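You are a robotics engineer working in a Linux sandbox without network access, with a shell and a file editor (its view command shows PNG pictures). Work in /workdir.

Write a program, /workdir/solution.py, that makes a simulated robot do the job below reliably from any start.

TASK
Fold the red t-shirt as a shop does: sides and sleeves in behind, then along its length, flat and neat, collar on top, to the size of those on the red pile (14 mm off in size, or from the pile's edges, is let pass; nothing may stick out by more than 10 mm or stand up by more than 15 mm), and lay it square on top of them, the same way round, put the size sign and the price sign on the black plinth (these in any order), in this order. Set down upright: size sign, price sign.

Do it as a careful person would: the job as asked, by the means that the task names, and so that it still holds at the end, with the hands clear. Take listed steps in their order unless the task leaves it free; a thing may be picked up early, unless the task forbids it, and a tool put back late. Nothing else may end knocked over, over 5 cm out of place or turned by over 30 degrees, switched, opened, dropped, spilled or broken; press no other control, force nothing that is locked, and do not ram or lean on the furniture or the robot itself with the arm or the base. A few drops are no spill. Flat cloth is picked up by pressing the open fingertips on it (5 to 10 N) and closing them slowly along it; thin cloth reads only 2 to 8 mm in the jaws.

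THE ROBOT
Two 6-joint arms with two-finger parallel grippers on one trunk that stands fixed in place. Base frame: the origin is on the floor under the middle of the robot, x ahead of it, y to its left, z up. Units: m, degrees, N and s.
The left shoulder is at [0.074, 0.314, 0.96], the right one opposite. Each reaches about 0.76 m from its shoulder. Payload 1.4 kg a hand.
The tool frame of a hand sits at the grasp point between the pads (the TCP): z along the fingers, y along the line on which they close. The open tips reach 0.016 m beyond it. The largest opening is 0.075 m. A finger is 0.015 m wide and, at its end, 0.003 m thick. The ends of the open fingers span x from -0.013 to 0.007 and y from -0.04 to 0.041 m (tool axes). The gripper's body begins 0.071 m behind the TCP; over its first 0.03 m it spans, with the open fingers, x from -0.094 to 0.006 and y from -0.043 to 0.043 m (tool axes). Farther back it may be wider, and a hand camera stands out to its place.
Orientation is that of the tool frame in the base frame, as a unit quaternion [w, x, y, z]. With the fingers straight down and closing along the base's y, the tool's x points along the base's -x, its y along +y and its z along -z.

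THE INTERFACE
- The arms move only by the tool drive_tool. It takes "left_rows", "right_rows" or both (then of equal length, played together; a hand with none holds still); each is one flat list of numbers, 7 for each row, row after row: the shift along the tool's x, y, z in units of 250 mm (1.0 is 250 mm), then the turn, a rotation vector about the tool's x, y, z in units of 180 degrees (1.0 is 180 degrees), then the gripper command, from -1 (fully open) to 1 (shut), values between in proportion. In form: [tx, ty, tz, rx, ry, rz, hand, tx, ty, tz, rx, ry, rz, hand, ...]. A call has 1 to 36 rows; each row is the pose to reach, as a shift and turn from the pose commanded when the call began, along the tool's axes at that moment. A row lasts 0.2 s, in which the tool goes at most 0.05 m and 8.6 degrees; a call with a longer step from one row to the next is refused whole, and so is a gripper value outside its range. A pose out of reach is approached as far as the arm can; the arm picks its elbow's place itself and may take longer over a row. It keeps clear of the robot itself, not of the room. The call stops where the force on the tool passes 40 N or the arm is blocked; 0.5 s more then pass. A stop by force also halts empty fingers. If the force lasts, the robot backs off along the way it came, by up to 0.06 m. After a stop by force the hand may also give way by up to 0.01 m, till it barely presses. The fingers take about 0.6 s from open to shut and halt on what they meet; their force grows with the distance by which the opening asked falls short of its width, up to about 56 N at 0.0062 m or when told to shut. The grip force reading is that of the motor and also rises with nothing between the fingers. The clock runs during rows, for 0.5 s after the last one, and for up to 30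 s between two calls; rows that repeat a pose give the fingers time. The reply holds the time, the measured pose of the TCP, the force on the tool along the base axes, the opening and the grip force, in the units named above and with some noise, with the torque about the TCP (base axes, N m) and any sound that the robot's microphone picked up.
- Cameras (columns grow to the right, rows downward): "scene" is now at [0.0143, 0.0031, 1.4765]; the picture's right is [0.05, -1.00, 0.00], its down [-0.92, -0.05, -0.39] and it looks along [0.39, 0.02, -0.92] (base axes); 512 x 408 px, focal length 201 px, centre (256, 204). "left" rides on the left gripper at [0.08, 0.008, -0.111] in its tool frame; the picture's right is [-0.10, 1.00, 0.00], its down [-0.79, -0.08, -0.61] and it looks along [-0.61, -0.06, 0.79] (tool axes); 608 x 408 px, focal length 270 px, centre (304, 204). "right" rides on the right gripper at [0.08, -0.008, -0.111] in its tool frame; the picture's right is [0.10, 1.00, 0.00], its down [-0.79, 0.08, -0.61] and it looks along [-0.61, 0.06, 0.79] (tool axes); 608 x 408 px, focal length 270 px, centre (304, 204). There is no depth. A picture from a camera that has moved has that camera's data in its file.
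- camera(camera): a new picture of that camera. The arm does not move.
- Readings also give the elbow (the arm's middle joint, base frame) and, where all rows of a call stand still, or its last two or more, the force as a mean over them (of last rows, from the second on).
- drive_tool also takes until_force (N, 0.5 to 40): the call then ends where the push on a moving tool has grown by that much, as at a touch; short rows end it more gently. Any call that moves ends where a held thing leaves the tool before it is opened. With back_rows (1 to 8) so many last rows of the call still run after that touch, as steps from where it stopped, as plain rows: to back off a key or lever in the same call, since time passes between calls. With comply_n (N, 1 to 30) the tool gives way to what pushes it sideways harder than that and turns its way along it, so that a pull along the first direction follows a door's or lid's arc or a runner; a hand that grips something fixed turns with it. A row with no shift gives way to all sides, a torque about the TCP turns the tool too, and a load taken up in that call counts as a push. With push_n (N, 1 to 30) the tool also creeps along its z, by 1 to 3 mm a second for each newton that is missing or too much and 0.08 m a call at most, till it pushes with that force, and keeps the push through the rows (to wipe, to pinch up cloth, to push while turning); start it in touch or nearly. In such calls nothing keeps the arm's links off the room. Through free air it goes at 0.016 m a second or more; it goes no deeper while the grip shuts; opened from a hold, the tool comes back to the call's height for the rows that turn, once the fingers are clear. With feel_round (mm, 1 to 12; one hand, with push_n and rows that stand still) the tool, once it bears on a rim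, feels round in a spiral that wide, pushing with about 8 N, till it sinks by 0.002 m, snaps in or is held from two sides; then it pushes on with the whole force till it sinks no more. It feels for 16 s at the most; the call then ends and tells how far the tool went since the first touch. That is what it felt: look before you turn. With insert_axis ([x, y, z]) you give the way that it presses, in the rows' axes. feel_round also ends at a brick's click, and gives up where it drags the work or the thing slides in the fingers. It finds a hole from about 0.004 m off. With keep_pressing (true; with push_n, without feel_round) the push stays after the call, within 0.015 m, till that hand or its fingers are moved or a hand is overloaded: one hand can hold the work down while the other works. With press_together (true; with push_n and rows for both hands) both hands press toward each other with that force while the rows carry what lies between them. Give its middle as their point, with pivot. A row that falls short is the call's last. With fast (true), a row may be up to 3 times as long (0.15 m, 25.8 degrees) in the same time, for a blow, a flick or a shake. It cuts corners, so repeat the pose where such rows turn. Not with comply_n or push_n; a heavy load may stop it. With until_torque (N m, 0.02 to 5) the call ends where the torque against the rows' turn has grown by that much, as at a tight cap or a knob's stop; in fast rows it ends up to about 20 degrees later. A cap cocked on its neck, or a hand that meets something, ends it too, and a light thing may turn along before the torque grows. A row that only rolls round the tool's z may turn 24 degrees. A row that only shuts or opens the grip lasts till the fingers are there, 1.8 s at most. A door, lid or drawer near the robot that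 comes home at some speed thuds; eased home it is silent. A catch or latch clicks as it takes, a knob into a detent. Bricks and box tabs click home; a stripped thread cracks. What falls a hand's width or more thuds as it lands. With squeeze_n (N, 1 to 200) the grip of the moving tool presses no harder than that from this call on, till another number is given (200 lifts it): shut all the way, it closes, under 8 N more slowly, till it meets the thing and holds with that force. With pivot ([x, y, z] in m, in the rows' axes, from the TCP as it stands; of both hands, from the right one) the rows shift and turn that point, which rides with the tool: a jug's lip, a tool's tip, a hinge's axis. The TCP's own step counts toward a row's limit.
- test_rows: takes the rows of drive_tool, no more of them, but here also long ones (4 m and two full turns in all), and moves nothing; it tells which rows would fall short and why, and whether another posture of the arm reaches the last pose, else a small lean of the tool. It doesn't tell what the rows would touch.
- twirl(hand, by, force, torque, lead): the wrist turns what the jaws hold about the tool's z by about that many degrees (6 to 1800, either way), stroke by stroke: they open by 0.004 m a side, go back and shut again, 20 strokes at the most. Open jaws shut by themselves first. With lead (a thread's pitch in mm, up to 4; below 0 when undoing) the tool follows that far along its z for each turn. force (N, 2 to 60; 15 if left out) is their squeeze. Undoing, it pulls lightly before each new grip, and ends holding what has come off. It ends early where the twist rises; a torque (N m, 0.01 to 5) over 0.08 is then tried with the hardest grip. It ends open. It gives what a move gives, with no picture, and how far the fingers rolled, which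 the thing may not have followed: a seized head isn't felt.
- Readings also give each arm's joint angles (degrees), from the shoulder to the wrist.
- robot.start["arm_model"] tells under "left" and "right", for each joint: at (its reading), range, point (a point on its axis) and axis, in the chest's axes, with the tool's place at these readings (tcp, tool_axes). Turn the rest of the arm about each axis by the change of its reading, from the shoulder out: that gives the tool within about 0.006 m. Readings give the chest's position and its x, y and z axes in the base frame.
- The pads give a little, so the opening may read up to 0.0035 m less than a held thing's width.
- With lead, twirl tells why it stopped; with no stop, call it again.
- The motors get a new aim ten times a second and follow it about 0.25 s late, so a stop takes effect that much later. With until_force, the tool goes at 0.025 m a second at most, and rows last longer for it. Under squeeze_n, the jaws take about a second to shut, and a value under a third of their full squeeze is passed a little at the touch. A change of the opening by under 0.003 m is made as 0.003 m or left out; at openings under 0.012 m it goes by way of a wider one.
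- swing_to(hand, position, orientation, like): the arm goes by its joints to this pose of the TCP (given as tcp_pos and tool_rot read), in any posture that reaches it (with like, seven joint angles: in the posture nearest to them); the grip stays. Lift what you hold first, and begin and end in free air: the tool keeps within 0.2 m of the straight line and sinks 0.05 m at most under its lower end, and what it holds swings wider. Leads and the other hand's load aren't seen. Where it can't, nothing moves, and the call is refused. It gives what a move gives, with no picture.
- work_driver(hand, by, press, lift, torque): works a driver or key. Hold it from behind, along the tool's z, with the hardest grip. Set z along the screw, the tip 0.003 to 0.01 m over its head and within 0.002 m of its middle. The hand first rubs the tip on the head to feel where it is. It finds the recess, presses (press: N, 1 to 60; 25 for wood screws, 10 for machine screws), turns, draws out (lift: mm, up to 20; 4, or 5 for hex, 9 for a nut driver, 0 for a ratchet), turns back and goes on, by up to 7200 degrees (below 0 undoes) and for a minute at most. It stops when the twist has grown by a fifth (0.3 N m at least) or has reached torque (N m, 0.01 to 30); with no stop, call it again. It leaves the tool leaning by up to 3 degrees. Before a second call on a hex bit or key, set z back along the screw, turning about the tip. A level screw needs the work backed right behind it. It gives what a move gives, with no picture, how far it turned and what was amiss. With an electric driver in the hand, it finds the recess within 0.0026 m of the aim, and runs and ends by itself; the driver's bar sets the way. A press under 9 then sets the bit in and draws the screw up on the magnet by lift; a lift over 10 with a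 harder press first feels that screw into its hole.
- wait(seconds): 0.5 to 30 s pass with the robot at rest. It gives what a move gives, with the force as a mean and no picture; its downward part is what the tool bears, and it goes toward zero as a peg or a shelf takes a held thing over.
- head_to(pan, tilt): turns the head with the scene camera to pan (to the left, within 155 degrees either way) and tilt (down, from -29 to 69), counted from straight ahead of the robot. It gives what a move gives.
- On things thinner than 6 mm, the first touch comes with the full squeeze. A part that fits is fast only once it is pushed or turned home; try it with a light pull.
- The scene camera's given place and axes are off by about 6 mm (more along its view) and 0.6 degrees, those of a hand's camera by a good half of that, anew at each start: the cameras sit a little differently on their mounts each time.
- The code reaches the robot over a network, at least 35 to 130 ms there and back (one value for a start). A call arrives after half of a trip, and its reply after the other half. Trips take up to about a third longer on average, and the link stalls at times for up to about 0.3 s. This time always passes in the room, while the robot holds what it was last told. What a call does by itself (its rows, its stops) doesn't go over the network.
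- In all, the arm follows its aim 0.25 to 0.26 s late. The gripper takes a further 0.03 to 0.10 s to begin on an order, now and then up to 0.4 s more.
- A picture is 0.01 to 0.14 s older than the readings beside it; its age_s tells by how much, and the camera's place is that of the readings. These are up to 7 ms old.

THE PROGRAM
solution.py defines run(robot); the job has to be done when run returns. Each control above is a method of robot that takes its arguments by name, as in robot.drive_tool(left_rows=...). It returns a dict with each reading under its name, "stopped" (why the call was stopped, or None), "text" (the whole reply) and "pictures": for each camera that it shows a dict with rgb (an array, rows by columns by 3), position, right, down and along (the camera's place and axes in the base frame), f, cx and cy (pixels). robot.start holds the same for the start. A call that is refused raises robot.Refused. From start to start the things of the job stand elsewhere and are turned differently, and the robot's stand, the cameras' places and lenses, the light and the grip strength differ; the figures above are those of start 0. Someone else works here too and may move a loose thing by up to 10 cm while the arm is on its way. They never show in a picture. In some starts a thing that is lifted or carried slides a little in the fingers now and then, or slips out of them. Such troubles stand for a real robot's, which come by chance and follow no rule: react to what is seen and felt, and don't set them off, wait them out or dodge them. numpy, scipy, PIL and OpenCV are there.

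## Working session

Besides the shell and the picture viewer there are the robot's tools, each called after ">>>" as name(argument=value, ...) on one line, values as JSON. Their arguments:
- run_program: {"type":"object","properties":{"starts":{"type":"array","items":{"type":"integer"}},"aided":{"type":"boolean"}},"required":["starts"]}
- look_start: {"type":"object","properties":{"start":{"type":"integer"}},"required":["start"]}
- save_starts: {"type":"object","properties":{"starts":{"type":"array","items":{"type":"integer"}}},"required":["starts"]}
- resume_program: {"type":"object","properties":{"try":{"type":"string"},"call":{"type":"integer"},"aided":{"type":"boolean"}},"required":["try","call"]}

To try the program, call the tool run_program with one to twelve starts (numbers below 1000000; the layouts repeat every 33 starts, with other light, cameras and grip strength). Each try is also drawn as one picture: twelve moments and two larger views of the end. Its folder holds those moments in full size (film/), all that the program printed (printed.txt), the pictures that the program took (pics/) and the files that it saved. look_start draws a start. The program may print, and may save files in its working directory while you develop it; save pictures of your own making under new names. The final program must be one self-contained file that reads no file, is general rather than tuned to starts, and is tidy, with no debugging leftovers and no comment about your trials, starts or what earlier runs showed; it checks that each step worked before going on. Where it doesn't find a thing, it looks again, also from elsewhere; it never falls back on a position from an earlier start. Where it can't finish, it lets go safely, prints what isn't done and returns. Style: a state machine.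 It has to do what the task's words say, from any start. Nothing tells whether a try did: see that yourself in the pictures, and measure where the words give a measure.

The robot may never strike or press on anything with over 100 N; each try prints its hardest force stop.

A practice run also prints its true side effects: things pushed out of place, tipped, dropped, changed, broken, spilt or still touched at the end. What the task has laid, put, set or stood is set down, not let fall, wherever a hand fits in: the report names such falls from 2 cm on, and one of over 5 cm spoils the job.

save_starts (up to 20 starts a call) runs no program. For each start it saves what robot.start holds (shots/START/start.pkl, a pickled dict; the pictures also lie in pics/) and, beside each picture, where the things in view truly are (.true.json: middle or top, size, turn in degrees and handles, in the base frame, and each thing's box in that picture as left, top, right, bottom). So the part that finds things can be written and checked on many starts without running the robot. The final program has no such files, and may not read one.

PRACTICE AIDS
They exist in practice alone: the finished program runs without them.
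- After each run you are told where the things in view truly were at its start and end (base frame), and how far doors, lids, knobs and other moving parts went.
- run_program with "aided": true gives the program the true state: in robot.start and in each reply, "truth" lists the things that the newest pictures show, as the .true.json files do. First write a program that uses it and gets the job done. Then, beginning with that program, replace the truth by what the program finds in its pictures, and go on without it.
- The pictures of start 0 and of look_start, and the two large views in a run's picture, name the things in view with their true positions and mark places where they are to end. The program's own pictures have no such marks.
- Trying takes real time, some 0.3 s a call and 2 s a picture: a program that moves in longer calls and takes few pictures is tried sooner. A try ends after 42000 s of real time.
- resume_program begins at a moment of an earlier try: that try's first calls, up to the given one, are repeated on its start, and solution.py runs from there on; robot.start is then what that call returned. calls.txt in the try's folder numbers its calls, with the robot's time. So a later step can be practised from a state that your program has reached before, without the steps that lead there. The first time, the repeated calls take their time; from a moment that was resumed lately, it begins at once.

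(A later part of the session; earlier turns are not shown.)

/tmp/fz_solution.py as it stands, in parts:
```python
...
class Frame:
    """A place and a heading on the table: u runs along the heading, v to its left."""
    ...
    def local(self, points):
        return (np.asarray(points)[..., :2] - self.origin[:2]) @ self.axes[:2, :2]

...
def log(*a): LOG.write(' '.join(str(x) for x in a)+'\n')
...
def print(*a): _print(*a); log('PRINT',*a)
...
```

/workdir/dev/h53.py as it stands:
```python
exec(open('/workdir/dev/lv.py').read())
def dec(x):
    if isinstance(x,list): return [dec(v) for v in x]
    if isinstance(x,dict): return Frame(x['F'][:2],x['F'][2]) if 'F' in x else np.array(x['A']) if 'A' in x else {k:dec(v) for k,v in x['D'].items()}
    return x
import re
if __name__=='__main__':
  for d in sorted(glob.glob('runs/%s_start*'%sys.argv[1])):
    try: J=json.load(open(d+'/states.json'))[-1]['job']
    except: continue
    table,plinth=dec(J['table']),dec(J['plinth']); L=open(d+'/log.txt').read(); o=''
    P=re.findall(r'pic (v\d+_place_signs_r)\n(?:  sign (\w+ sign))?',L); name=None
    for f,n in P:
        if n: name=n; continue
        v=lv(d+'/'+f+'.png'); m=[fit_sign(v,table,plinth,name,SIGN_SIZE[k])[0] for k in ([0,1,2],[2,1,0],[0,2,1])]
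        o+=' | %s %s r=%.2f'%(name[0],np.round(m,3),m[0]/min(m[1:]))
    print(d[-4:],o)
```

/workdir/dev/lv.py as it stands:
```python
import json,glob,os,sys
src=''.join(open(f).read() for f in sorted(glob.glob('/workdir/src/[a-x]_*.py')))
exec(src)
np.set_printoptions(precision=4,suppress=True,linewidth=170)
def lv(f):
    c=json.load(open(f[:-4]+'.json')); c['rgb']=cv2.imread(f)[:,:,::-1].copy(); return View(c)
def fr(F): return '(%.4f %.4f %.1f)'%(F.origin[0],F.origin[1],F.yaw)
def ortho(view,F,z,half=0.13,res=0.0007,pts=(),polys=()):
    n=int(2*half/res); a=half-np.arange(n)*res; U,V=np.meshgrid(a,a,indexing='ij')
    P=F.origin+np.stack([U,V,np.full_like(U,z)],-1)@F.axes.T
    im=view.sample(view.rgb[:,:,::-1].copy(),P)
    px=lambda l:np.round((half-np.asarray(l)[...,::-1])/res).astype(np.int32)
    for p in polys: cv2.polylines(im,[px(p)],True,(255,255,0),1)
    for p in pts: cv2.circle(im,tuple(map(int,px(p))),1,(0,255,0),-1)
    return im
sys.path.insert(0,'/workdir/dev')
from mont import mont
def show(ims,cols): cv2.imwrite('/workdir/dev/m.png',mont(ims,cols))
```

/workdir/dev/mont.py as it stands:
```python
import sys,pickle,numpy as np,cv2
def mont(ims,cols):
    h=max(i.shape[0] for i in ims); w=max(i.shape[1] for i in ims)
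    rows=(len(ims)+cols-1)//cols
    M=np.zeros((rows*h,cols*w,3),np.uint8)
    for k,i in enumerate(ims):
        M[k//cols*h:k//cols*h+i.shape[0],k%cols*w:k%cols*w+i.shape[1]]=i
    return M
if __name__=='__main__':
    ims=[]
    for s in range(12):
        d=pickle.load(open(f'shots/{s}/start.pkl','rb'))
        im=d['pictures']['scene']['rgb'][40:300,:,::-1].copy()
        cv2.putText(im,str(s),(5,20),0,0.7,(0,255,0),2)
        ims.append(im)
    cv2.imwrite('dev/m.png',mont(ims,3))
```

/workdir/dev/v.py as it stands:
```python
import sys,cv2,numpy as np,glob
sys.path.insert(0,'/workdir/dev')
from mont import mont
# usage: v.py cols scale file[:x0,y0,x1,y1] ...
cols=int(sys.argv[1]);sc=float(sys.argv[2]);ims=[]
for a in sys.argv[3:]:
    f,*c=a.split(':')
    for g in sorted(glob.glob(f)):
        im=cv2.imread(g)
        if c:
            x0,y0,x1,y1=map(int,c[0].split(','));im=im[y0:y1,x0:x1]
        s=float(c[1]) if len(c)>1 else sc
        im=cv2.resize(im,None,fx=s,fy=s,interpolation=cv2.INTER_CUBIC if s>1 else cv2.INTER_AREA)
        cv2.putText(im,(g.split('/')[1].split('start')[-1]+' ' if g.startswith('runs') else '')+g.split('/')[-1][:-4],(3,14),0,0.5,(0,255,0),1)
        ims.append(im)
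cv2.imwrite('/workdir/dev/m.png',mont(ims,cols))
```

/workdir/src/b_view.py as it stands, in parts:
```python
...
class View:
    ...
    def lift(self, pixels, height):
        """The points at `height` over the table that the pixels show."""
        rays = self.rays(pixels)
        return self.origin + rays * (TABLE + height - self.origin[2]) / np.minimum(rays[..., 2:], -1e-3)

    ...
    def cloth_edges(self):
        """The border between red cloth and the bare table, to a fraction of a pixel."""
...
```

View /workdir/runs/064_start2292/film.png

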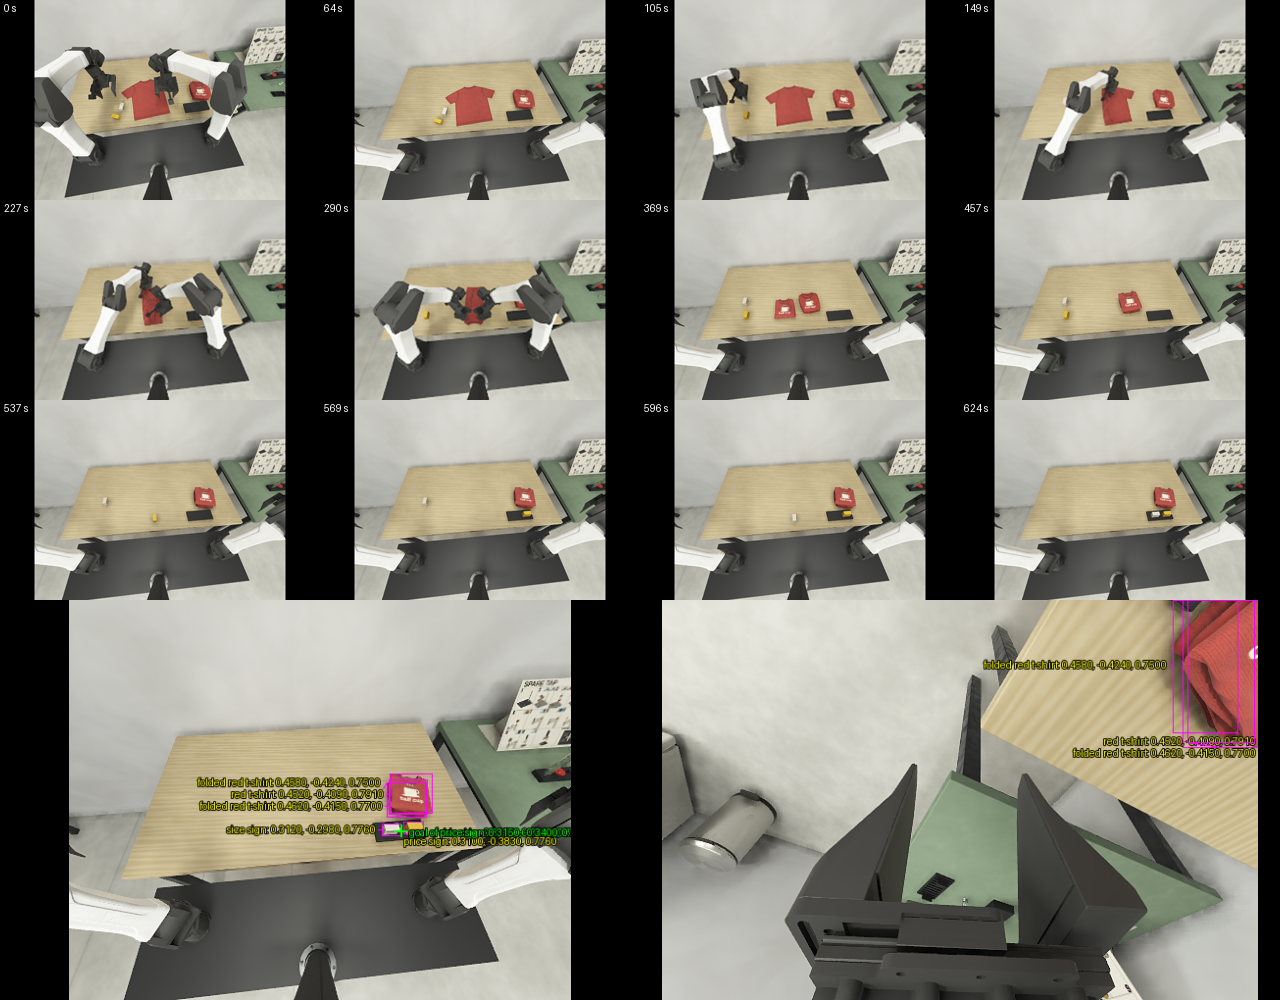

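```bash
cd /workdir && cat > dev/h58.py <<'E'
__name__='x'
exec(open('/workdir/dev/h53.py').read())
import ast
for d in sorted(sum((glob.glob('runs/%s_start*'%a) for a in sys.argv[1:]),[])):
    try: L=open(d+'/log.txt').read()
    except: continue
    s=re.search(r'TRUE flatten shirt (\[.*?\]) top (\S+) own (\[\[.*?\]\]) neck (\[.*?\])',L)
    if not s: continue
    T=re.findall(r'TRUE stack T (\[.*?\]) (\S+)',L)[-1]; T=Frame(ast.literal_eval(T[0]),float(T[1])+90)
    c,own,neck=[T.local(np.array(ast.literal_eval(s[k])))*1000 for k in (1,3,4)]
    o='%s mid %3.0f neck %3.0f n-m %3.0f hem %3.0f %3.0f'%(d[5:8]+' '+d[-4:],c[0],neck[0],neck[0]-c[0],*own[:,0])
    for n,z in (('pk',0.011),('laid',0.051),('final',0.051)):
        m=re.search(r'MEAS %s \((\S+) (\S+) (\S+)\)'%n,L)
        if not m: continue
        F=Frame((float(m[1]),float(m[2])),float(m[3])); v=lv(glob.glob(d+'/v*_%stop_?.png'%n)[0]); cu=F.local(v.origin)[0]
        l=F.local(v.lift(v.cloth_edges(),z))*1000; l=l[np.abs(l).max(1)<125]
        near=l[(l[:,0]<-60)&(np.abs(l[:,1])<60),0]; sh=[l[(l[:,0]>40)&(np.abs(l[:,1]-k)<6),0] for k in (62,-62)]
        if abs(cu)<0.1 and len(near): o+=' | %s cu %3.0f near %3.0f min %3.0f far %3.0f sh %s L %3.0f'%(n,cu*1000,np.median(near),l[:,0].min(),l[:,0].max(),' '.join('%2.0f'%(np.median(x) if len(x) else 0) for x in sh),np.ptp(l[:,0]))
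    print(o)
E
python3 dev/h58.py 060 061 064
```

```text
060 2215 mid -16 neck  70 n-m  85 hem  45  57 | pk cu  49 near -94 min -95 far  81 sh 61 67 L 177
060 2219 mid  -3 neck  68 n-m  72 hem  55  60 | pk cu  45 near -90 min -91 far 115 sh 70  0 L 206
060 2224 mid  -3 neck  81 n-m  84 hem  72  72 | pk cu  49 near -91 min -92 far 124 sh 72  0 L 215
060 2225 mid  -5 neck  82 n-m  87 hem  65  66 | pk cu  49 near -91 min -93 far 124 sh 68 67 L 217
060 2230 mid -14 neck  77 n-m  91 hem  52  56 | pk cu  51 near -90 min -91 far 124 sh  0 67 L 215
060 2231 mid  -4 neck  84 n-m  89 hem  57  72 | pk cu  46 near -88 min -88 far 124 sh 73 69 L 213
060 2233 mid  -9 neck  77 n-m  85 hem  48  54 | pk cu  46 near -92 min -93 far  89 sh  0 67 L 182 | laid cu -22 near -90 min -91 far  84 sh 75 71 L 174 | final cu  -6 near -85 min -86 far  85 sh 80 79 L 171
060 2234 mid -11 neck  77 n-m  88 hem  57  62 | pk cu  46 near -92 min -94 far  85 sh 69 63 L 180 | final cu -77 near -88 min -89 far  88 sh 83 72 L 177
060 2236 mid   0 neck  95 n-m  95 hem  64  65 | pk cu  51 near -87 min -91 far 102 sh 80 70 L 193 | final cu -71 near -93 min -96 far  90 sh 90 71 L 186
060 2237 mid  -8 neck  79 n-m  87 hem  61  56 | pk cu  52 near -90 min -93 far  95 sh  0 66 L 187 | final cu  53 near -81 min -84 far  94 sh 86 80 L 178
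060 2240 mid  -6 neck  83 n-m  90 hem  61  50 | pk cu  52 near -93 min -94 far 101 sh  0 72 L 195 | final cu  43 near -89 min -94 far  92 sh 77 78 L 186
060 2242 mid  -7 neck  82 n-m  88 hem  58  60 | pk cu  48 near -88 min -89 far 124 sh  0 70 L 212
061 2135 mid  -8 neck  78 n-m  86 hem  54  62 | pk cu  46 near -93 min -93 far  96 sh 70 65 L 189 | final cu -77 near -87 min -88 far  89 sh 80 78 L 176
061 2200 mid -16 neck  73 n-m  89 hem  40  58 | pk cu  47 near -91 min -92 far  79 sh 56 66 L 171 | laid cu -20 near -93 min -93 far  84 sh 67 64 L 177 | final cu -12 near -86 min -87 far  88 sh 74 77 L 175
061 2203 mid -10 neck  75 n-m  85 hem  58  68 | pk cu  46 near -90 min -92 far 111 sh 67 67 L 203 | final cu -85 near -92 min -94 far  85 sh 80 63 L 179
061 2230 mid  -6 neck  90 n-m  97 hem  54  43 | pk cu  49 near -90 min -93 far 115 sh 66 68 L 208
061 2244 mid  -2 neck  81 n-m  83 hem  70  51 | pk cu  43 near -88 min -89 far 124 sh 74 67 L 213
061 2245 mid  -9 neck  79 n-m  87 hem  59  59 | pk cu  49 near -89 min -91 far  99 sh  0  0 L 189 | final cu -60 near -87 min -88 far  85 sh 78 70 L 173
061 2246 mid  -0 neck  89 n-m  89 hem  67  63 | pk cu  46 near -87 min -89 far 122 sh 71 71 L 212
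061 2247 mid  -8 neck  78 n-m  86 hem  57  54 | pk cu  45 near -92 min -93 far 124 sh 71 67 L 217
061 2249 mid  -8 neck  81 n-m  89 hem  57  57 | pk cu  44 near -91 min -93 far 124 sh 67 67 L 216
061 2250 mid  -6 neck  83 n-m  89 hem  60  58 | pk cu  49 near -92 min -94 far 124 sh  0 64 L 218
061 2251 mid   9 neck  96 n-m  87 hem  52  57 | pk cu  47 near -90 min -91 far 125 sh 76 67 L 215
061 2253 mid  -9 neck  84 n-m  93 hem  54  58 | pk cu  47 near -91 min -91 far 124 sh 56 71 L 215
064 2284 mid  -8 neck  76 n-m  84 hem  68  58 | pk cu  53 near -89 min -92 far 125 sh 68 68 L 217
064 2287 mid  -5 neck  66 n-m  72 hem  69  75 | pk cu  47 near -89 min -90 far 124 sh 69 71 L 213
064 2288 mid  -8 neck  73 n-m  81 hem  52  68 | pk cu  54 near -90 min -91 far 124 sh 67 69 L 214
064 2289 mid  -8 neck  71 n-m  79 hem  54  49 | pk cu  46 near -89 min -91 far 100 sh 64 68 L 191 | final cu  19 near -91 min -92 far  78 sh 74 67 L 169
064 2292 mid -11 neck  74 n-m  84 hem  61  61 | pk cu  47 near -88 min -90 far  86 sh 68 68 L 175 | final cu -80 near -88 min -89 far  82 sh 78 70 L 171
064 2293 mid  -7 neck  67 n-m  74 hem  59  49 | pk cu  53 near -88 min -88 far 124 sh  0 67 L 213
064 2294 mid -10 neck  71 n-m  81 hem  65  61 | pk cu  49 near -90 min -92 far 125 sh 66 66 L 217
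064 2295 mid -11 neck  72 n-m  83 hem  58  64 | pk cu  45 near -89 min -90 far 109 sh 66 73 L 199 | final cu -65 near -84 min -84 far  86 sh 82 75 L 170
064 2296 mid  -9 neck  76 n-m  85 hem  57  64 | pk cu  48 near -88 min -89 far 119 sh  0 64 L 208 | final cu -92 near -89 min -91 far  89 sh 82 77 L 179
064 2304 mid  -6 neck  80 n-m  86 hem  63  63 | pk cu  47 near -89 min -91 far 124 sh 67 69 L 215
064 2307 mid  -8 neck  72 n-m  80 hem  50  67 | pk cu  48 near -91 min -93 far 121 sh  0 71 L 214
064 2309 mid  -9 neck  70 n-m  79 hem  65  42 | pk cu  43 near -91 min -94 far 124 sh 66 66 L 218
```

```bash
cd /workdir && cat dev/e31.py; for s in 2293 2309; do grep -n "STATE stack" -A60 runs/064_start$s/log.txt | sed -n '/MEAS/,/STATE return/p' | cut -c1-150 | tail -34; done; ls runs/063_start2251 | head -40
```

```text
def resume_lay(robot):
    job=Job(robot); t=robot.start['t']; a=job.arms
    for f in sorted(glob.glob('/workdir/runs/*_start%d/states.json'%number()),reverse=True):
        s=[s for s in json.load(open(f)) if s['state']=='flatten' and 3<s['t']-t<6]
        if s: break
    s=s[0]; job.__dict__.update({k:dec(v) for k,v in s['job'].items()}); a.calibration.__dict__.update(dec(s['cal']))
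    held={h:0.035 for h in HANDS}
    for h in HANDS:
        tip,rot=lay_pose(h,job.pile,held[h]+0.004,LAY_GRIP[1]+0.002,PILE_TOP+0.018); a.aim[h]=a.calibration.to_read(h,tip-rot@TIP,rot); a.opening[h]=0
    return job,held
def tr(job,tag):
    job.arms.robot.camera(camera='scene'); t=TRUTH['red t-shirt']; P=job.pile
    log('RES',tag,'mid',(P.local(t['centre'])*1000).round(),'neck',(P.local(t['neck'])*1000).round(),t['neck'][2],'top',t['top_z'],'hem',(P.local(t['own_corners'][:2])*1000).round().ravel())
def run(robot):
    job,held=resume_lay(robot); arms=job.arms; pile=job.pile; v=LAY_GRIP[1]+0.002
    def pics(n):
        for h in HANDS: snap(arms,h,n)
        tr(job,n)
    arms.grip(HANDS, PINCH_OPENING, 2)
    for ahead, opening in ((0.027, 0.07), (0.057, PINCH_OPENING)):
        ends = {hand: lay_pose(hand, pile, u + ahead, v, PILE_TOP + 0.024) for hand, u in held.items()}
        arms.follow({hand: [(tip + UP * abs(rot[2, 1]) * opening / 2, rot)] for hand, (tip, rot) in ends.items()},
                    opening, speed=0.05)
        pics('b')
    arms.rise(HANDS, PILE_TOP + 0.06); pics('up')
    pat_down(arms,pile); job.park(); tr(job,'patted'); measure(arms,pile,'laid',z=0.045)
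323-  #203 t=430.4 l n=2 tip=[555.1 -63.2  56.9] d=[-1.  0. -1.] z=[ 0.13 -0.64 -0.76] F=[1.6, -1.2, -0.9] w=30.4 gf=0.1 wall=2546   
324-  #203 t=430.4 r n=2 tip=[ 562.8 -173.5   59.3] d=[-1.  0.  1.] z=[-0.04  0.5  -0.87] F=[-8.0, 0.1, 0.4] w=29.7 gf=0.0 wall=2546   
325-  #204 t=431.7 l n=3 tip=[577.3 -60.4  67.7] d=[-1.  1. -2.] z=[ 0.18 -0.67 -0.72] F=[-3.5, 1.2, -0.9] w=69.6 gf=0.0 wall=2566   
326-  #204 t=431.7 r n=3 tip=[ 585.9 -171.9   67.7] d=[-1. -1.  0.] z=[ 0.03  0.52 -0.86] F=[6.2, 0.6, 0.3] w=70.3 gf=0.0 wall=2566   
327-  #205 t=433.1 l n=3 tip=[608.2 -58.3  67.7] d=[-0.  0.  0.] z=[ 0.24 -0.71 -0.66] F=[-5.0, 1.7, 0.2] w=30.0 gf=0.1 wall=2588   
328-  #205 t=433.1 r n=3 tip=[ 614.7 -169.3   66.1] d=[-2. -1. -1.] z=[ 0.13  0.54 -0.83] F=[-7.9, 0.5, -1.1] w=29.7 gf=0.0 wall=2588   
329-  #206 t=434.1 l n=2 tip=[608.1 -59.   98. ] d=[-0. -0. -2.] z=[ 0.25 -0.72 -0.65] F=[11.3, -5.2, 0.2] w=30.0 gf=0.0 wall=2601   
330-  #206 t=434.1 r n=2 tip=[ 616.4 -168.7  101.4] d=[ 0. -0.  0.] z=[ 0.15  0.54 -0.82] F=[11.9, 1.9, 0.0] w=29.7 gf=0.1 wall=2601   
331-  TRUE stack shirt [0.521, -0.106, 0.793] top 0.811 own [[0.585, -0.086, 0.796], [0.581, -0.139, 0.794]] neck [0.592, -0.106, 0.788]
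332-  TRUE stack B [0.529, -0.113, 0.75] -86.0 0
333-  TRUE stack T [0.529, -0.114, 0.77] -84.0 0
334-STATE flatten call 206 t 434.1 shirt (0.4093 0.0680 0.4) pile (0.5205 -0.1223 5.4)
335-  #207 t=435.2 l n=1 tip=[608.5 -58.2  97.6] d=[ 0.  1. -2.] z=[ 0.25 -0.72 -0.65] F=[3.4, -2.3, 0.3] w=45.9 gf=0.1 wall=2601   
336-  #207 t=435.2 r n=1 tip=[ 615.9 -169.4  101.3] d=[-0. -1.  0.] z=[ 0.15  0.54 -0.83] F=[-0.2, 0.1, -1.6] w=45.5 gf=0.1 wall=2601   
337-  #208 t=438.4 l n=13 tip=[562.  -68.8  89.3] d=[-0. -1. -1.] z=[ 0.16 -0.66 -0.73] F=[12.1, -6.1, -0.9] w=45.9 gf=0.2 wall=2628   
338-  #208 t=438.4 r n=13 tip=[ 571.7 -168.3   88.4] d=[-0. -1. -2.] z=[ 0.01  0.51 -0.86] F=[4.2, 0.4, -2.6] w=45.5 gf=0.0 wall=2628   
339-  #209 t=441.6 l n=13 tip=[518.1 -64.5  89. ] d=[ 0. -0. -1.] z=[ 0.05 -0.59 -0.8 ] F=[-1.2, 1.0, -2.5] w=45.9 gf=0.1 wall=2650   
340-  #209 t=441.6 r n=13 tip=[ 527.9 -179.9   88.7] d=[-1. -0. -1.] z=[-0.04  0.5  -0.86] F=[-0.3, 0.1, -1.0] w=45.5 gf=0.1 wall=2650   
341-  #210 t=444.9 l n=13 tip=[466.7 -69.   88.4] d=[-0.  0. -2.] z=[ 0.05 -0.59 -0.81] F=[1.5, -1.9, -1.8] w=45.9 gf=0.2 wall=2678   
342-  #210 t=444.9 r n=13 tip=[ 477.5 -184.8   88.6] d=[-1. -0. -1.] z=[-0.04  0.5  -0.86] F=[0.4, -0.2, -2.6] w=45.5 gf=0.0 wall=2678   
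343-  #211 t=447.7 l n=11 tip=[492.3 -75.7  88.3] d=[-1. -1. -2.] z=[ 0.05 -0.59 -0.81] F=[0.5, 0.1, -3.0] w=45.9 gf=0.0 wall=2700   
344-  #211 t=447.7 r n=11 tip=[ 502.1 -174.3   89.1] d=[-1. -0. -1.] z=[-0.04  0.5  -0.86] F=[-3.9, -0.3, -1.9] w=45.5 gf=0.1 wall=2700   
345-  #212 t=448.7 l n=2 tip=[494.4 -75.7 142.2] d=[ 1. -1.  0.] z=[ 0.05 -0.59 -0.81] F=[1.4, -1.1, -0.4] w=45.9 gf=0.1 wall=2701   
346-  #212 t=448.7 r n=2 tip=[ 501.6 -174.7  140.3] d=[-2. -1. -1.] z=[-0.04  0.5  -0.86] F=[-0.8, -0.9, -2.7] w=45.5 gf=0.1 wall=2701   
347-  #213 t=454.6 l n=26 tip=[193.1 572.2 234.1] d=[0. 1. 0.] z=[ 0.05  0.02 -1.  ] F=[3.7, 6.2, 2.2] w=45.9 gf=0.1 wall=2704   
348-  #214 t=460.9 r n=28 tip=[ 173.4 -562.7  233.2] d=[-1.  1.  0.] z=[-0.05  0.01 -1.  ] F=[1.7, -4.1, 1.4] w=45.5 gf=0.1 wall=2708   
349-  pic v36_flatten_s
350-  TRUE flatten shirt [0.521, -0.106, 0.791] top 0.808 own [[0.586, -0.088, 0.794], [0.581, -0.139, 0.792]] neck [0.595, -0.105, 0.783]
351-STATE return_pile call 215 t 460.9 shirt (0.4093 0.0680 0.4) pile (0.5205 -0.1223 5.4)
354-MEAS laid (0.5205 -0.1223 5.4) u [-107.   83.] v [-77.  91.] size [[191. 168.]]
355-  #218 t=470.1 r n=19 tip=[ 172.3 -564.1  232.9] d=[-2. -1. -0.] z=[-0.05  0.01 -1.  ] F=[2.9, -3.6, 1.6] w=74.6 gf=0.1 wall=2715   
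356-  TRUE end shirt [0.521, -0.106, 0.791] top 0.808 own [[0.586, -0.088, 0.794], [0.581, -0.139, 0.792]] neck [0.595, -0.105, 0.783]
357-  TRUE end size sign [0.51, 0.427, 0.761] -179.0 0
358-  TRUE end price sign [0.41, 0.391, 0.761] -156.0 0
277-  #181 t=372.4 l n=15 tip=[504.6 -60.   58.8] d=[-1. -1.  1.] z=[ 0.09 -0.59 -0.81] F=[-11.0, 5.4, 0.7] w=4.8 gf=53.0 wall=2478   
278-  #181 t=372.4 r n=15 tip=[ 522.5 -168.    58.9] d=[-2. -0.  1.] z=[-0.09  0.49 -0.87] F=[-9.8, -1.3, 0.1] w=7.6 gf=6.4 wall=2478   
279-  #182 t=373.6 l n=2 tip=[504.9 -59.7  58.8] d=[-1. -0.  1.] z=[ 0.09 -0.58 -0.81] F=[-3.6, 2.2, 0.6] w=29.8 gf=0.0 wall=2498   
280-  #182 t=373.6 r n=2 tip=[ 523.2 -167.6   57.4] d=[-1.  0. -1.] z=[-0.08  0.49 -0.87] F=[3.6, 0.3, 0.2] w=29.6 gf=0.1 wall=2498   
281-  #183 t=375.0 l n=3 tip=[528.8 -55.2  63.6] d=[-0.  0. -0.] z=[ 0.1  -0.58 -0.81] F=[-8.8, 4.0, -1.0] w=70.2 gf=0.0 wall=2517   
282-  #183 t=375.0 r n=3 tip=[ 547.6 -163.4   63.9] d=[ 1.  0. -0.] z=[-0.08  0.49 -0.87] F=[-11.8, -1.2, 0.4] w=70.2 gf=0.1 wall=2518   
283-  #184 t=376.3 l n=3 tip=[559.  -50.1  64.5] d=[ 1.  0. -0.] z=[ 0.15 -0.61 -0.78] F=[-5.2, 1.8, -0.4] w=29.6 gf=0.0 wall=2537   
284-  #184 t=376.3 r n=3 tip=[ 576.4 -158.6   65.8] d=[-0.  0.  0.] z=[-0.    0.51 -0.86] F=[-12.5, -1.1, -0.2] w=30.4 gf=0.1 wall=2537   
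285-  #185 t=377.3 l n=2 tip=[559.5 -50.1  99.6] d=[ 1.  0. -1.] z=[ 0.16 -0.62 -0.77] F=[-9.4, 4.0, -0.8] w=29.6 gf=0.1 wall=2544   
286-  #185 t=377.3 r n=2 tip=[ 576.4 -159.1   97.2] d=[-0. -0. -2.] z=[ 0.01  0.52 -0.86] F=[-5.4, -0.1, -1.8] w=30.4 gf=0.0 wall=2544   
287-  TRUE stack shirt [0.461, -0.112, 0.794] top 0.813 own [[0.53, -0.078, 0.79], [0.515, -0.128, 0.792]] neck [0.537, -0.094, 0.785]
288-  TRUE stack T [0.471, -0.118, 0.77] -81.0 0
289-  TRUE stack B [0.469, -0.112, 0.75] -82.0 0
290-STATE flatten call 185 t 377.3 shirt (0.4087 0.0665 -2.9) pile (0.4773 -0.1199 9.7)
291-  #186 t=378.8 l n=1 tip=[559.4 -50.5  99.7] d=[ 1. -0. -1.] z=[ 0.16 -0.62 -0.77] F=[0.0, -0.9, 1.0] w=45.6 gf=0.0 wall=2545   
292-  #186 t=378.8 r n=1 tip=[ 577.  -158.6  100.4] d=[0. 0. 1.] z=[ 0.01  0.52 -0.86] F=[-5.9, 0.0, -0.9] w=46.2 gf=0.1 wall=2545   
293-  #187 t=382.0 l n=13 tip=[514.9 -62.8  87.5] d=[-0. -0. -2.] z=[ 0.1  -0.58 -0.81] F=[-1.7, 1.8, -2.6] w=45.6 gf=0.1 wall=2573   
294-  #187 t=382.0 r n=13 tip=[ 531.8 -161.3   88.4] d=[-0. -0. -2.] z=[-0.08  0.5  -0.86] F=[1.1, -0.8, -1.9] w=46.2 gf=0.1 wall=2573   
295-  #188 t=385.2 l n=13 tip=[469.8 -62.5  87.3] d=[-1. -0. -3.] z=[ 0.1  -0.58 -0.81] F=[-0.6, 1.1, -1.5] w=45.6 gf=0.2 wall=2604   
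296-  #188 t=385.2 r n=13 tip=[ 490.2 -175.8   89.5] d=[ 0.  1. -1.] z=[-0.08  0.5  -0.86] F=[8.4, 1.0, 0.2] w=46.2 gf=0.0 wall=2604   
297-  #189 t=388.5 l n=13 tip=[420.  -70.1  87.7] d=[-0.  1. -2.] z=[ 0.09 -0.58 -0.81] F=[0.0, 0.3, -2.1] w=45.6 gf=0.0 wall=2629   
298-  #189 t=388.5 r n=13 tip=[ 439.5 -184.4   89.4] d=[-0.  1. -1.] z=[-0.09  0.5  -0.86] F=[-0.5, 0.5, -1.7] w=46.2 gf=0.0 wall=2629   
299-  #190 t=391.3 l n=11 tip=[446.8 -74.9  87.5] d=[-0. -1. -3.] z=[ 0.09 -0.58 -0.81] F=[3.4, -3.3, -2.3] w=45.6 gf=0.1 wall=2659   
300-  #190 t=391.3 r n=11 tip=[ 463.9 -172.3   88.8] d=[-0.  1. -1.] z=[-0.09  0.5  -0.86] F=[-0.7, -0.5, -1.8] w=46.2 gf=0.1 wall=2659   
301-  #191 t=392.4 l n=2 tip=[447.1 -74.9 139.9] d=[-0. -1. -3.] z=[ 0.1  -0.58 -0.81] F=[-1.1, 0.0, -2.0] w=45.6 gf=0.1 wall=2659   
302-  #191 t=392.4 r n=2 tip=[ 464.2 -171.9  140.2] d=[ 0.  1. -1.] z=[-0.09  0.5  -0.86] F=[0.3, -0.8, -1.2] w=46.2 gf=0.0 wall=2659   
303-  #192 t=398.2 l n=26 tip=[195.3 587.1 233.2] d=[ 1.  1. -0.] z=[ 0.04  0.09 -1.  ] F=[2.9, 4.2, -0.2] w=45.6 gf=0.1 wall=2663   
304-  #193 t=404.9 r n=30 tip=[ 187.3 -569.5  232.7] d=[ 1.  0. -0.] z=[ 0.01 -0.02 -1.  ] F=[0.8, -3.3, 2.3] w=46.2 gf=0.2 wall=2667   
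305-  pic v31_flatten_s
306-  TRUE flatten shirt [0.461, -0.112, 0.792] top 0.812 own [[0.53, -0.078, 0.79], [0.515, -0.128, 0.792]] neck [0.538, -0.092, 0.784]
307-STATE return_pile call 194 t 404.9 shirt (0.4087 0.0665 -2.9) pile (0.4773 -0.1199 9.7)
310-MEAS laid (0.4773 -0.1199 9.7) u [-109.   78.] v [-82.  78.] size [[187. 160.]]
311-  #197 t=413.4 r n=17 tip=[ 187.2 -571.6  232.6] d=[ 1. -2. -0.] z=[ 0.01 -0.01 -1.  ] F=[1.8, -2.5, 1.8] w=75.0 gf=0.1 wall=2674   
312-  TRUE end shirt [0.461, -0.112, 0.792] top 0.812 own [[0.53, -0.078, 0.79], [0.515, -0.128, 0.792]] neck [0.538, -0.092, 0.784]
calls.txt
film
film.png
log.txt
pics
printed.txt
solution.py
v01_b_l.json
v01_b_l.png
v02_b_r.json
v02_b_r.png
v03_b_l.json
v03_b_l.png
v04_b_r.json
v04_b_r.png
v05_up_l.json
v05_up_l.png
v06_up_r.json
v06_up_r.png
v07_laidtop_r.json
v07_laidtop_r.png
v08_laidside_r.json
v08_laidside_r.png
```

```bash
cd /workdir && cat > /tmp/t.py <<'E'
__name__='x'
exec(open('/workdir/dev/h53.py').read())
import ast
for d in sorted(sum((glob.glob('runs/%s_start*'%a) for a in sys.argv[1:]),[])):
    L=open(d+'/log.txt').read()
    T=re.findall(r'TRUE stack T (\[.*?\]) (\S+)',L)[-1]; T=Frame(ast.literal_eval(T[0]),float(T[1])+90); o=d[5:]
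    for st in ('fold_length','line_up','stack','flatten','end'):
        s=re.findall(r'TRUE %s shirt (\[.*?\]) top (\S+) own (\[\[.*?\]\]) neck (\[.*?\])'%st,L)[-1]
        c,neck=[np.array(ast.literal_eval(s[k])) for k in (0,3)]; b=740 if st in('fold_length','line_up') else 780
        o+=' | %s n-m %3.0f z %2.0f top %2.0f'%(st[:6],np.linalg.norm((neck-c)[:2])*1000,neck[2]*1000-b,float(s[1])*1000-b)
    print(o)
E
python3 /tmp/t.py 061 064; cp /tmp/t.py dev/h59.py
```

```text
061_start2135 | fold_l n-m  86 z  3 top 39 | line_u n-m  86 z  4 top 39 | stack n-m  87 z  2 top 32 | flatte n-m  87 z  2 top 25 | end n-m  88 z  2 top 25
061_start2200 | fold_l n-m  79 z 14 top 40 | line_u n-m  78 z 12 top 39 | stack n-m  88 z  2 top 39 | flatte n-m  89 z  2 top 34 | end n-m  90 z  2 top 34
061_start2203 | fold_l n-m  86 z  6 top 43 | line_u n-m  85 z  6 top 37 | stack n-m  84 z  2 top 32 | flatte n-m  85 z  2 top 27 | end n-m  86 z  2 top 27
061_start2230 | fold_l n-m  90 z 18 top 34 | line_u n-m  90 z 17 top 34 | stack n-m  97 z -2 top 31 | flatte n-m  97 z -2 top 27 | end n-m  98 z -2 top 27
061_start2244 | fold_l n-m  87 z  7 top 35 | line_u n-m  86 z  7 top 35 | stack n-m  83 z  2 top 30 | flatte n-m  83 z  2 top 26 | end n-m  84 z  2 top 26
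061_start2245 | fold_l n-m  88 z  3 top 36 | line_u n-m  89 z  2 top 35 | stack n-m  87 z  2 top 31 | flatte n-m  87 z  2 top 28 | end n-m  87 z  2 top 28
061_start2246 | fold_l n-m  88 z  7 top 37 | line_u n-m  88 z  5 top 34 | stack n-m  88 z  2 top 34 | flatte n-m  89 z  2 top 30 | end n-m  90 z  2 top 30
061_start2247 | fold_l n-m  90 z  2 top 36 | line_u n-m  90 z  2 top 36 | stack n-m  87 z  2 top 31 | flatte n-m  87 z  2 top 28 | end n-m  87 z  2 top 28
061_start2249 | fold_l n-m  88 z  2 top 38 | line_u n-m  86 z  2 top 37 | stack n-m  89 z  2 top 34 | flatte n-m  89 z  2 top 27 | end n-m  90 z  2 top 27
061_start2250 | fold_l n-m  90 z  2 top 37 | line_u n-m  89 z  2 top 35 | stack n-m  87 z  2 top 34 | flatte n-m  89 z  2 top 27 | end n-m  89 z  2 top 27
061_start2251 | fold_l n-m  89 z  2 top 33 | line_u n-m  89 z  2 top 33 | stack n-m  86 z -26 top 34 | flatte n-m  87 z -26 top 28 | end n-m  87 z -26 top 28
061_start2253 | fold_l n-m  84 z  6 top 36 | line_u n-m  83 z  4 top 35 | stack n-m  93 z  2 top 33 | flatte n-m  93 z  2 top 29 | end n-m  93 z  2 top 29
064_start2284 | fold_l n-m  83 z  7 top 36 | line_u n-m  85 z  6 top 35 | stack n-m  82 z  9 top 34 | flatte n-m  84 z  8 top 29 | end n-m  83 z  8 top 29
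064_start2287 | fold_l n-m  63 z  5 top 39 | line_u n-m  64 z  5 top 39 | stack n-m  72 z  6 top 32 | flatte n-m  72 z  6 top 29 | end n-m  71 z  6 top 29
064_start2288 | fold_l n-m  88 z  6 top 36 | line_u n-m  87 z  7 top 32 | stack n-m  80 z  5 top 32 | flatte n-m  81 z  3 top 30 | end n-m  80 z  3 top 30
064_start2289 | fold_l n-m  87 z  2 top 37 | line_u n-m  86 z  2 top 37 | stack n-m  79 z  2 top 37 | flatte n-m  79 z  1 top 32 | end n-m  80 z  2 top 32
064_start2292 | fold_l n-m  86 z  6 top 34 | line_u n-m  86 z  6 top 31 | stack n-m  83 z 10 top 34 | flatte n-m  84 z  6 top 28 | end n-m  85 z  6 top 28
064_start2293 | fold_l n-m  84 z  5 top 36 | line_u n-m  83 z  6 top 33 | stack n-m  71 z  8 top 31 | flatte n-m  74 z  3 top 28 | end n-m  75 z  3 top 28
064_start2294 | fold_l n-m  84 z 18 top 37 | line_u n-m  85 z 17 top 36 | stack n-m  80 z  9 top 33 | flatte n-m  81 z  8 top 33 | end n-m  81 z  8 top 33
064_start2295 | fold_l n-m  66 z 40 top 42 | line_u n-m  87 z  8 top 35 | stack n-m  80 z  4 top 32 | flatte n-m  83 z  3 top 27 | end n-m  82 z  3 top 27
064_start2296 | fold_l n-m  88 z  3 top 40 | line_u n-m  87 z  4 top 40 | stack n-m  84 z  2 top 33 | flatte n-m  85 z  2 top 27 | end n-m  86 z  2 top 27
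064_start2304 | fold_l n-m  88 z 16 top 46 | line_u n-m  89 z  9 top 40 | stack n-m  86 z  4 top 34 | flatte n-m  86 z  2 top 29 | end n-m  87 z  2 top 29
064_start2307 | fold_l n-m  87 z  3 top 41 | line_u n-m  86 z  3 top 40 | stack n-m  78 z  2 top 33 | flatte n-m  80 z  2 top 28 | end n-m  81 z  2 top 28
064_start2309 | fold_l n-m  86 z 14 top 40 | line_u n-m  87 z 12 top 39 | stack n-m  78 z  5 top 33 | flatte n-m  80 z  4 top 32 | end n-m  79 z  4 top 32
```

```bash
cd /workdir && python3 dev/h55.py 052 053 054 055 056 057 058 059 060 061 2>&1 | cut -c1-140; for r in 052 055 056 059 060; do f=$(ls -d runs/${r}_start* | head -1); echo $r; sed -n '/^def lay_on_pile/,/^def pat/p' $f/solution.py | sed -n '8,14p'; done
```

```text
Traceback (most recent call last):
  File "/workdir/dev/h55.py", line 20, in <module>
    print(d[5:8],d[-4:],'pinchz %4.1f %4.1f'%(pin[0][0][2],pin[1][0][2]),'held %2.0f %2.0f'%tuple(1000*pk.local(p[0]/1000)[0] for p in pin),
                                              ~~~^^^
IndexError: list index out of range
052
    pinch(arms, {hand: (package.at(u + LAY_OPENING - 0.004, SIGN[hand] * v), -package.axes[:, 0],
                        pose(hand, package, u + 0.02, v, 0.05)[1]) for hand in HANDS}, LAY_OPENING)
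    paths = {}
    for hand in HANDS:
        u = package.local(arms.tip(hand)[0])[0]
        paths[hand] = [pose(hand, package, u - 0.11 * (1 - np.cos(angle)), v + 0.002, HANG * np.sin(angle))
                       for angle in np.linspace(0, np.pi / 2, 7)[1:]]
055
    arms.shift({hand: 0.05 * pile.axes[:, 0] + 0.006 * UP for hand in HANDS}, speed=0.05)
    arms.rise(HANDS, PILE_TOP + 0.06)


def pat_down(arms, pile, places=((0.047, 0.05), (0.003, 0.058), (-0.048, 0.058))):
056
    arms.grip(HANDS, PINCH_OPENING, 2)
    ends = {hand: lay_pose(hand, pile, u + 0.06, v, PILE_TOP + 0.024) for hand, u in held.items()}
    arms.follow({hand: [(tip + UP * abs(rot[2, 1]) * PINCH_OPENING / 2, rot)] for hand, (tip, rot) in ends.items()},
                speed=0.05)
    arms.rise(HANDS, PILE_TOP + 0.06)


059
    arms.grip(HANDS, PINCH_OPENING, 2)
    ends = {hand: lay_pose(hand, pile, u + 0.057, v, PILE_TOP + 0.024) for hand, u in held.items()}
    arms.follow({hand: [(tip + UP * abs(rot[2, 1]) * PINCH_OPENING / 2, rot)] for hand, (tip, rot) in ends.items()},
                speed=0.05)
    arms.rise(HANDS, PILE_TOP + 0.06)


060
    arms.grip(HANDS, PINCH_OPENING, 2)
    ends = {hand: lay_pose(hand, pile, u + 0.057, v, PILE_TOP + 0.024) for hand, u in held.items()}
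    arms.follow({hand: [(tip + UP * abs(rot[2, 1]) * PINCH_OPENING / 2, rot)] for hand, (tip, rot) in ends.items()},
                speed=0.05)
    arms.rise(HANDS, PILE_TOP + 0.06)
```

```bash
cd /workdir && python3 dev/h58.py 055 056 057 058 059 2>&1 | cut -c1-50 | paste - - ; python3 dev/h55.py 060 061 | cut -c1-140; python3 dev/v.py 3 0.8 runs/063_start2251/v0[1-6]*.png
```

```text
055 2146 mid  -9 neck  79 n-m  88 hem  61  60 | pk	055 2148 mid  -3 neck  81 n-m  84 hem  68  62 | pk
055 2149 mid  -0 neck  91 n-m  92 hem  65  72 | pk	055 2151 mid  -7 neck  80 n-m  87 hem  66  60 | pk
055 2152 mid -13 neck  70 n-m  83 hem  52  61 | pk	055 2154 mid  -8 neck  78 n-m  85 hem  61  62 | pk
055 2161 mid  -8 neck  82 n-m  90 hem  68  56 | pk	055 2164 mid -10 neck  75 n-m  85 hem  65  62 | pk
055 2168 mid  -8 neck  77 n-m  86 hem  57  63 | pk	055 2175 mid  -8 neck  78 n-m  86 hem  68  72 | pk
055 2177 mid  -0 neck  83 n-m  84 hem  83  72 | pk	056 2188 mid  -5 neck  80 n-m  85 hem  71  67 | pk
056 2189 mid  -4 neck  79 n-m  83 hem  63  70 | pk	056 2190 mid  -1 neck  86 n-m  87 hem  64  68 | pk
056 2193 mid -11 neck  77 n-m  88 hem  58  55 | pk	056 2195 mid  -5 neck  81 n-m  85 hem  57  64 | pk
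056 2196 mid  -1 neck  92 n-m  93 hem  57  65 | pk	056 2199 mid  -9 neck  79 n-m  88 hem  59  43 | pk
056 2200 mid  -9 neck  79 n-m  88 hem  51  53 | pk	056 2202 mid  -5 neck  80 n-m  84 hem  59  51 | pk
056 2203 mid  -8 neck  76 n-m  84 hem  59  66 | pk	056 2206 mid  -2 neck  79 n-m  81 hem  68  70 | pk
060 2215 pinchz  4.8  6.2 held 35 33 w  4.6  7.8 rel 57.4 57.2 end 70.8 68.5 cos 0.52 | mid -16 neck  70 z   4 print -24 top 0.811
060 2219 pinchz  5.1  5.4 held 33 36 w  5.9  5.4 rel 59.9 58.1 end 65.4 65.8 cos 0.77 | mid  -3 neck  68 z   2 print  -8 top 0.807
060 2224 pinchz  5.8  6.8 held 34 35 w  8.0  5.3 rel 58.4 57.0 end 70.3 71.8 cos 0.59 | mid  -3 neck  81 z   7 print -22 top 0.807
060 2225 pinchz  5.3  6.5 held 32 36 w  5.1  5.9 rel 60.1 60.4 end 66.7 69.6 cos 0.72 | mid  -5 neck  82 z   6 print -21 top 0.807
060 2230 pinchz  5.4  7.5 held 35 36 w  7.2  5.4 rel 56.2 58.2 end 65.9 65.2 cos 0.74 | mid -14 neck  77 z   2 print -22 top 0.809
060 2231 pinchz  5.2  5.3 held 35 34 w  5.5  6.2 rel 59.7 56.4 end 70.5 70.6 cos 0.49 | mid  -4 neck  84 z   2 print -12 top 0.807
060 2233 pinchz  3.3  5.3 held 34 34 w  7.5  4.4 rel 59.2 60.1 end 64.4 66.2 cos 0.81 | mid  -9 neck  77 z   2 print -19 top 0.809
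060 2234 pinchz  4.5  5.5 held 33 35 w  7.7  4.6 rel 60.7 58.4 end 65.5 63.9 cos 0.81 | mid -11 neck  77 z   3 print -24 top 0.816
060 2236 pinchz  5.0  6.0 held 35 33 w  8.1  5.6 rel 58.5 60.1 end 65.7 63.7 cos 0.79 | mid   0 neck  95 z  -6 print  -2 top 0.81
060 2237 pinchz  3.9  6.2 held 33 35 w  6.2  6.6 rel 58.7 59.5 end 64.5 63.9 cos 0.81 | mid  -8 neck  79 z   2 print -22 top 0.81
060 2240 pinchz  5.6  5.4 held 35 33 w  7.3  7.8 rel 59.1 59.0 end 64.8 65.7 cos 0.81 | mid  -6 neck  83 z   2 print -17 top 0.811
060 2242 pinchz  5.9  5.6 held 36 36 w  6.0  5.8 rel 57.8 56.6 end 64.3 66.1 cos 0.75 | mid  -7 neck  82 z   2 print -18 top 0.806
061 2135 pinchz  4.9  3.7 held 34 34 w  5.9  6.1 rel 60.0 58.8 end 65.0 64.1 cos 0.81 | mid  -8 neck  78 z   2 print -22 top 0.805
061 2200 pinchz  3.5  5.0 held 34 34 w  4.8  5.1 rel 60.0 57.4 end 64.7 65.4 cos 0.81 | mid -16 neck  73 z   2 print -23 top 0.814
061 2203 pinchz  3.2  6.3 held 33 35 w  7.3  7.0 rel 58.0 58.8 end 65.5 66.1 cos 0.78 | mid -10 neck  75 z   2 print -22 top 0.807
061 2230 pinchz  5.6  7.4 held 34 32 w  5.4  5.5 rel 58.3 56.6 end 65.5 64.3 cos 0.77 | mid  -6 neck  90 z  -2 print -11 top 0.807
061 2244 pinchz  6.2  5.8 held 34 35 w  7.5  7.7 rel 60.5 57.2 end 68.7 69.6 cos 0.64 | mid  -2 neck  81 z   2 print -17 top 0.806
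061 2245 pinchz  5.7  6.3 held 33 36 w  6.3  5.5 rel 59.1 57.6 end 65.1 63.5 cos 0.80 | mid  -9 neck  79 z   2 print -22 top 0.808
061 2246 pinchz  6.3  4.7 held 36 35 w  7.4  4.8 rel 59.5 57.0 end 65.3 67.0 cos 0.77 | mid  -0 neck  89 z   2 print -17 top 0.81
061 2247 pinchz  6.3  3.6 held 36 34 w  6.4  5.4 rel 56.5 57.9 end 67.6 68.2 cos 0.69 | mid  -8 neck  78 z   2 print -17 top 0.808
061 2249 pinchz  5.7  5.0 held 35 35 w  6.2  4.4 rel 58.7 58.8 end 68.7 71.0 cos 0.60 | mid  -8 neck  81 z   2 print -17 top 0.807
061 2250 pinchz  4.1  5.4 held 34 36 w  5.3  4.8 rel 55.5 59.7 end 65.0 67.0 cos 0.68 | mid  -6 neck  83 z   2 print -17 top 0.807
061 2251 pinchz  6.1  6.4 held 35 36 w  7.9  7.0 rel 59.3 57.9 end 66.6 68.6 cos 0.65 | mid   9 neck  96 z -26 print  11 top 0.808
061 2253 pinchz  4.6  6.0 held 34 35 w  5.4  5.8 rel 59.2 58.1 end 67.6 66.4 cos 0.70 | mid  -9 neck  84 z   2 print -15 top 0.809
```

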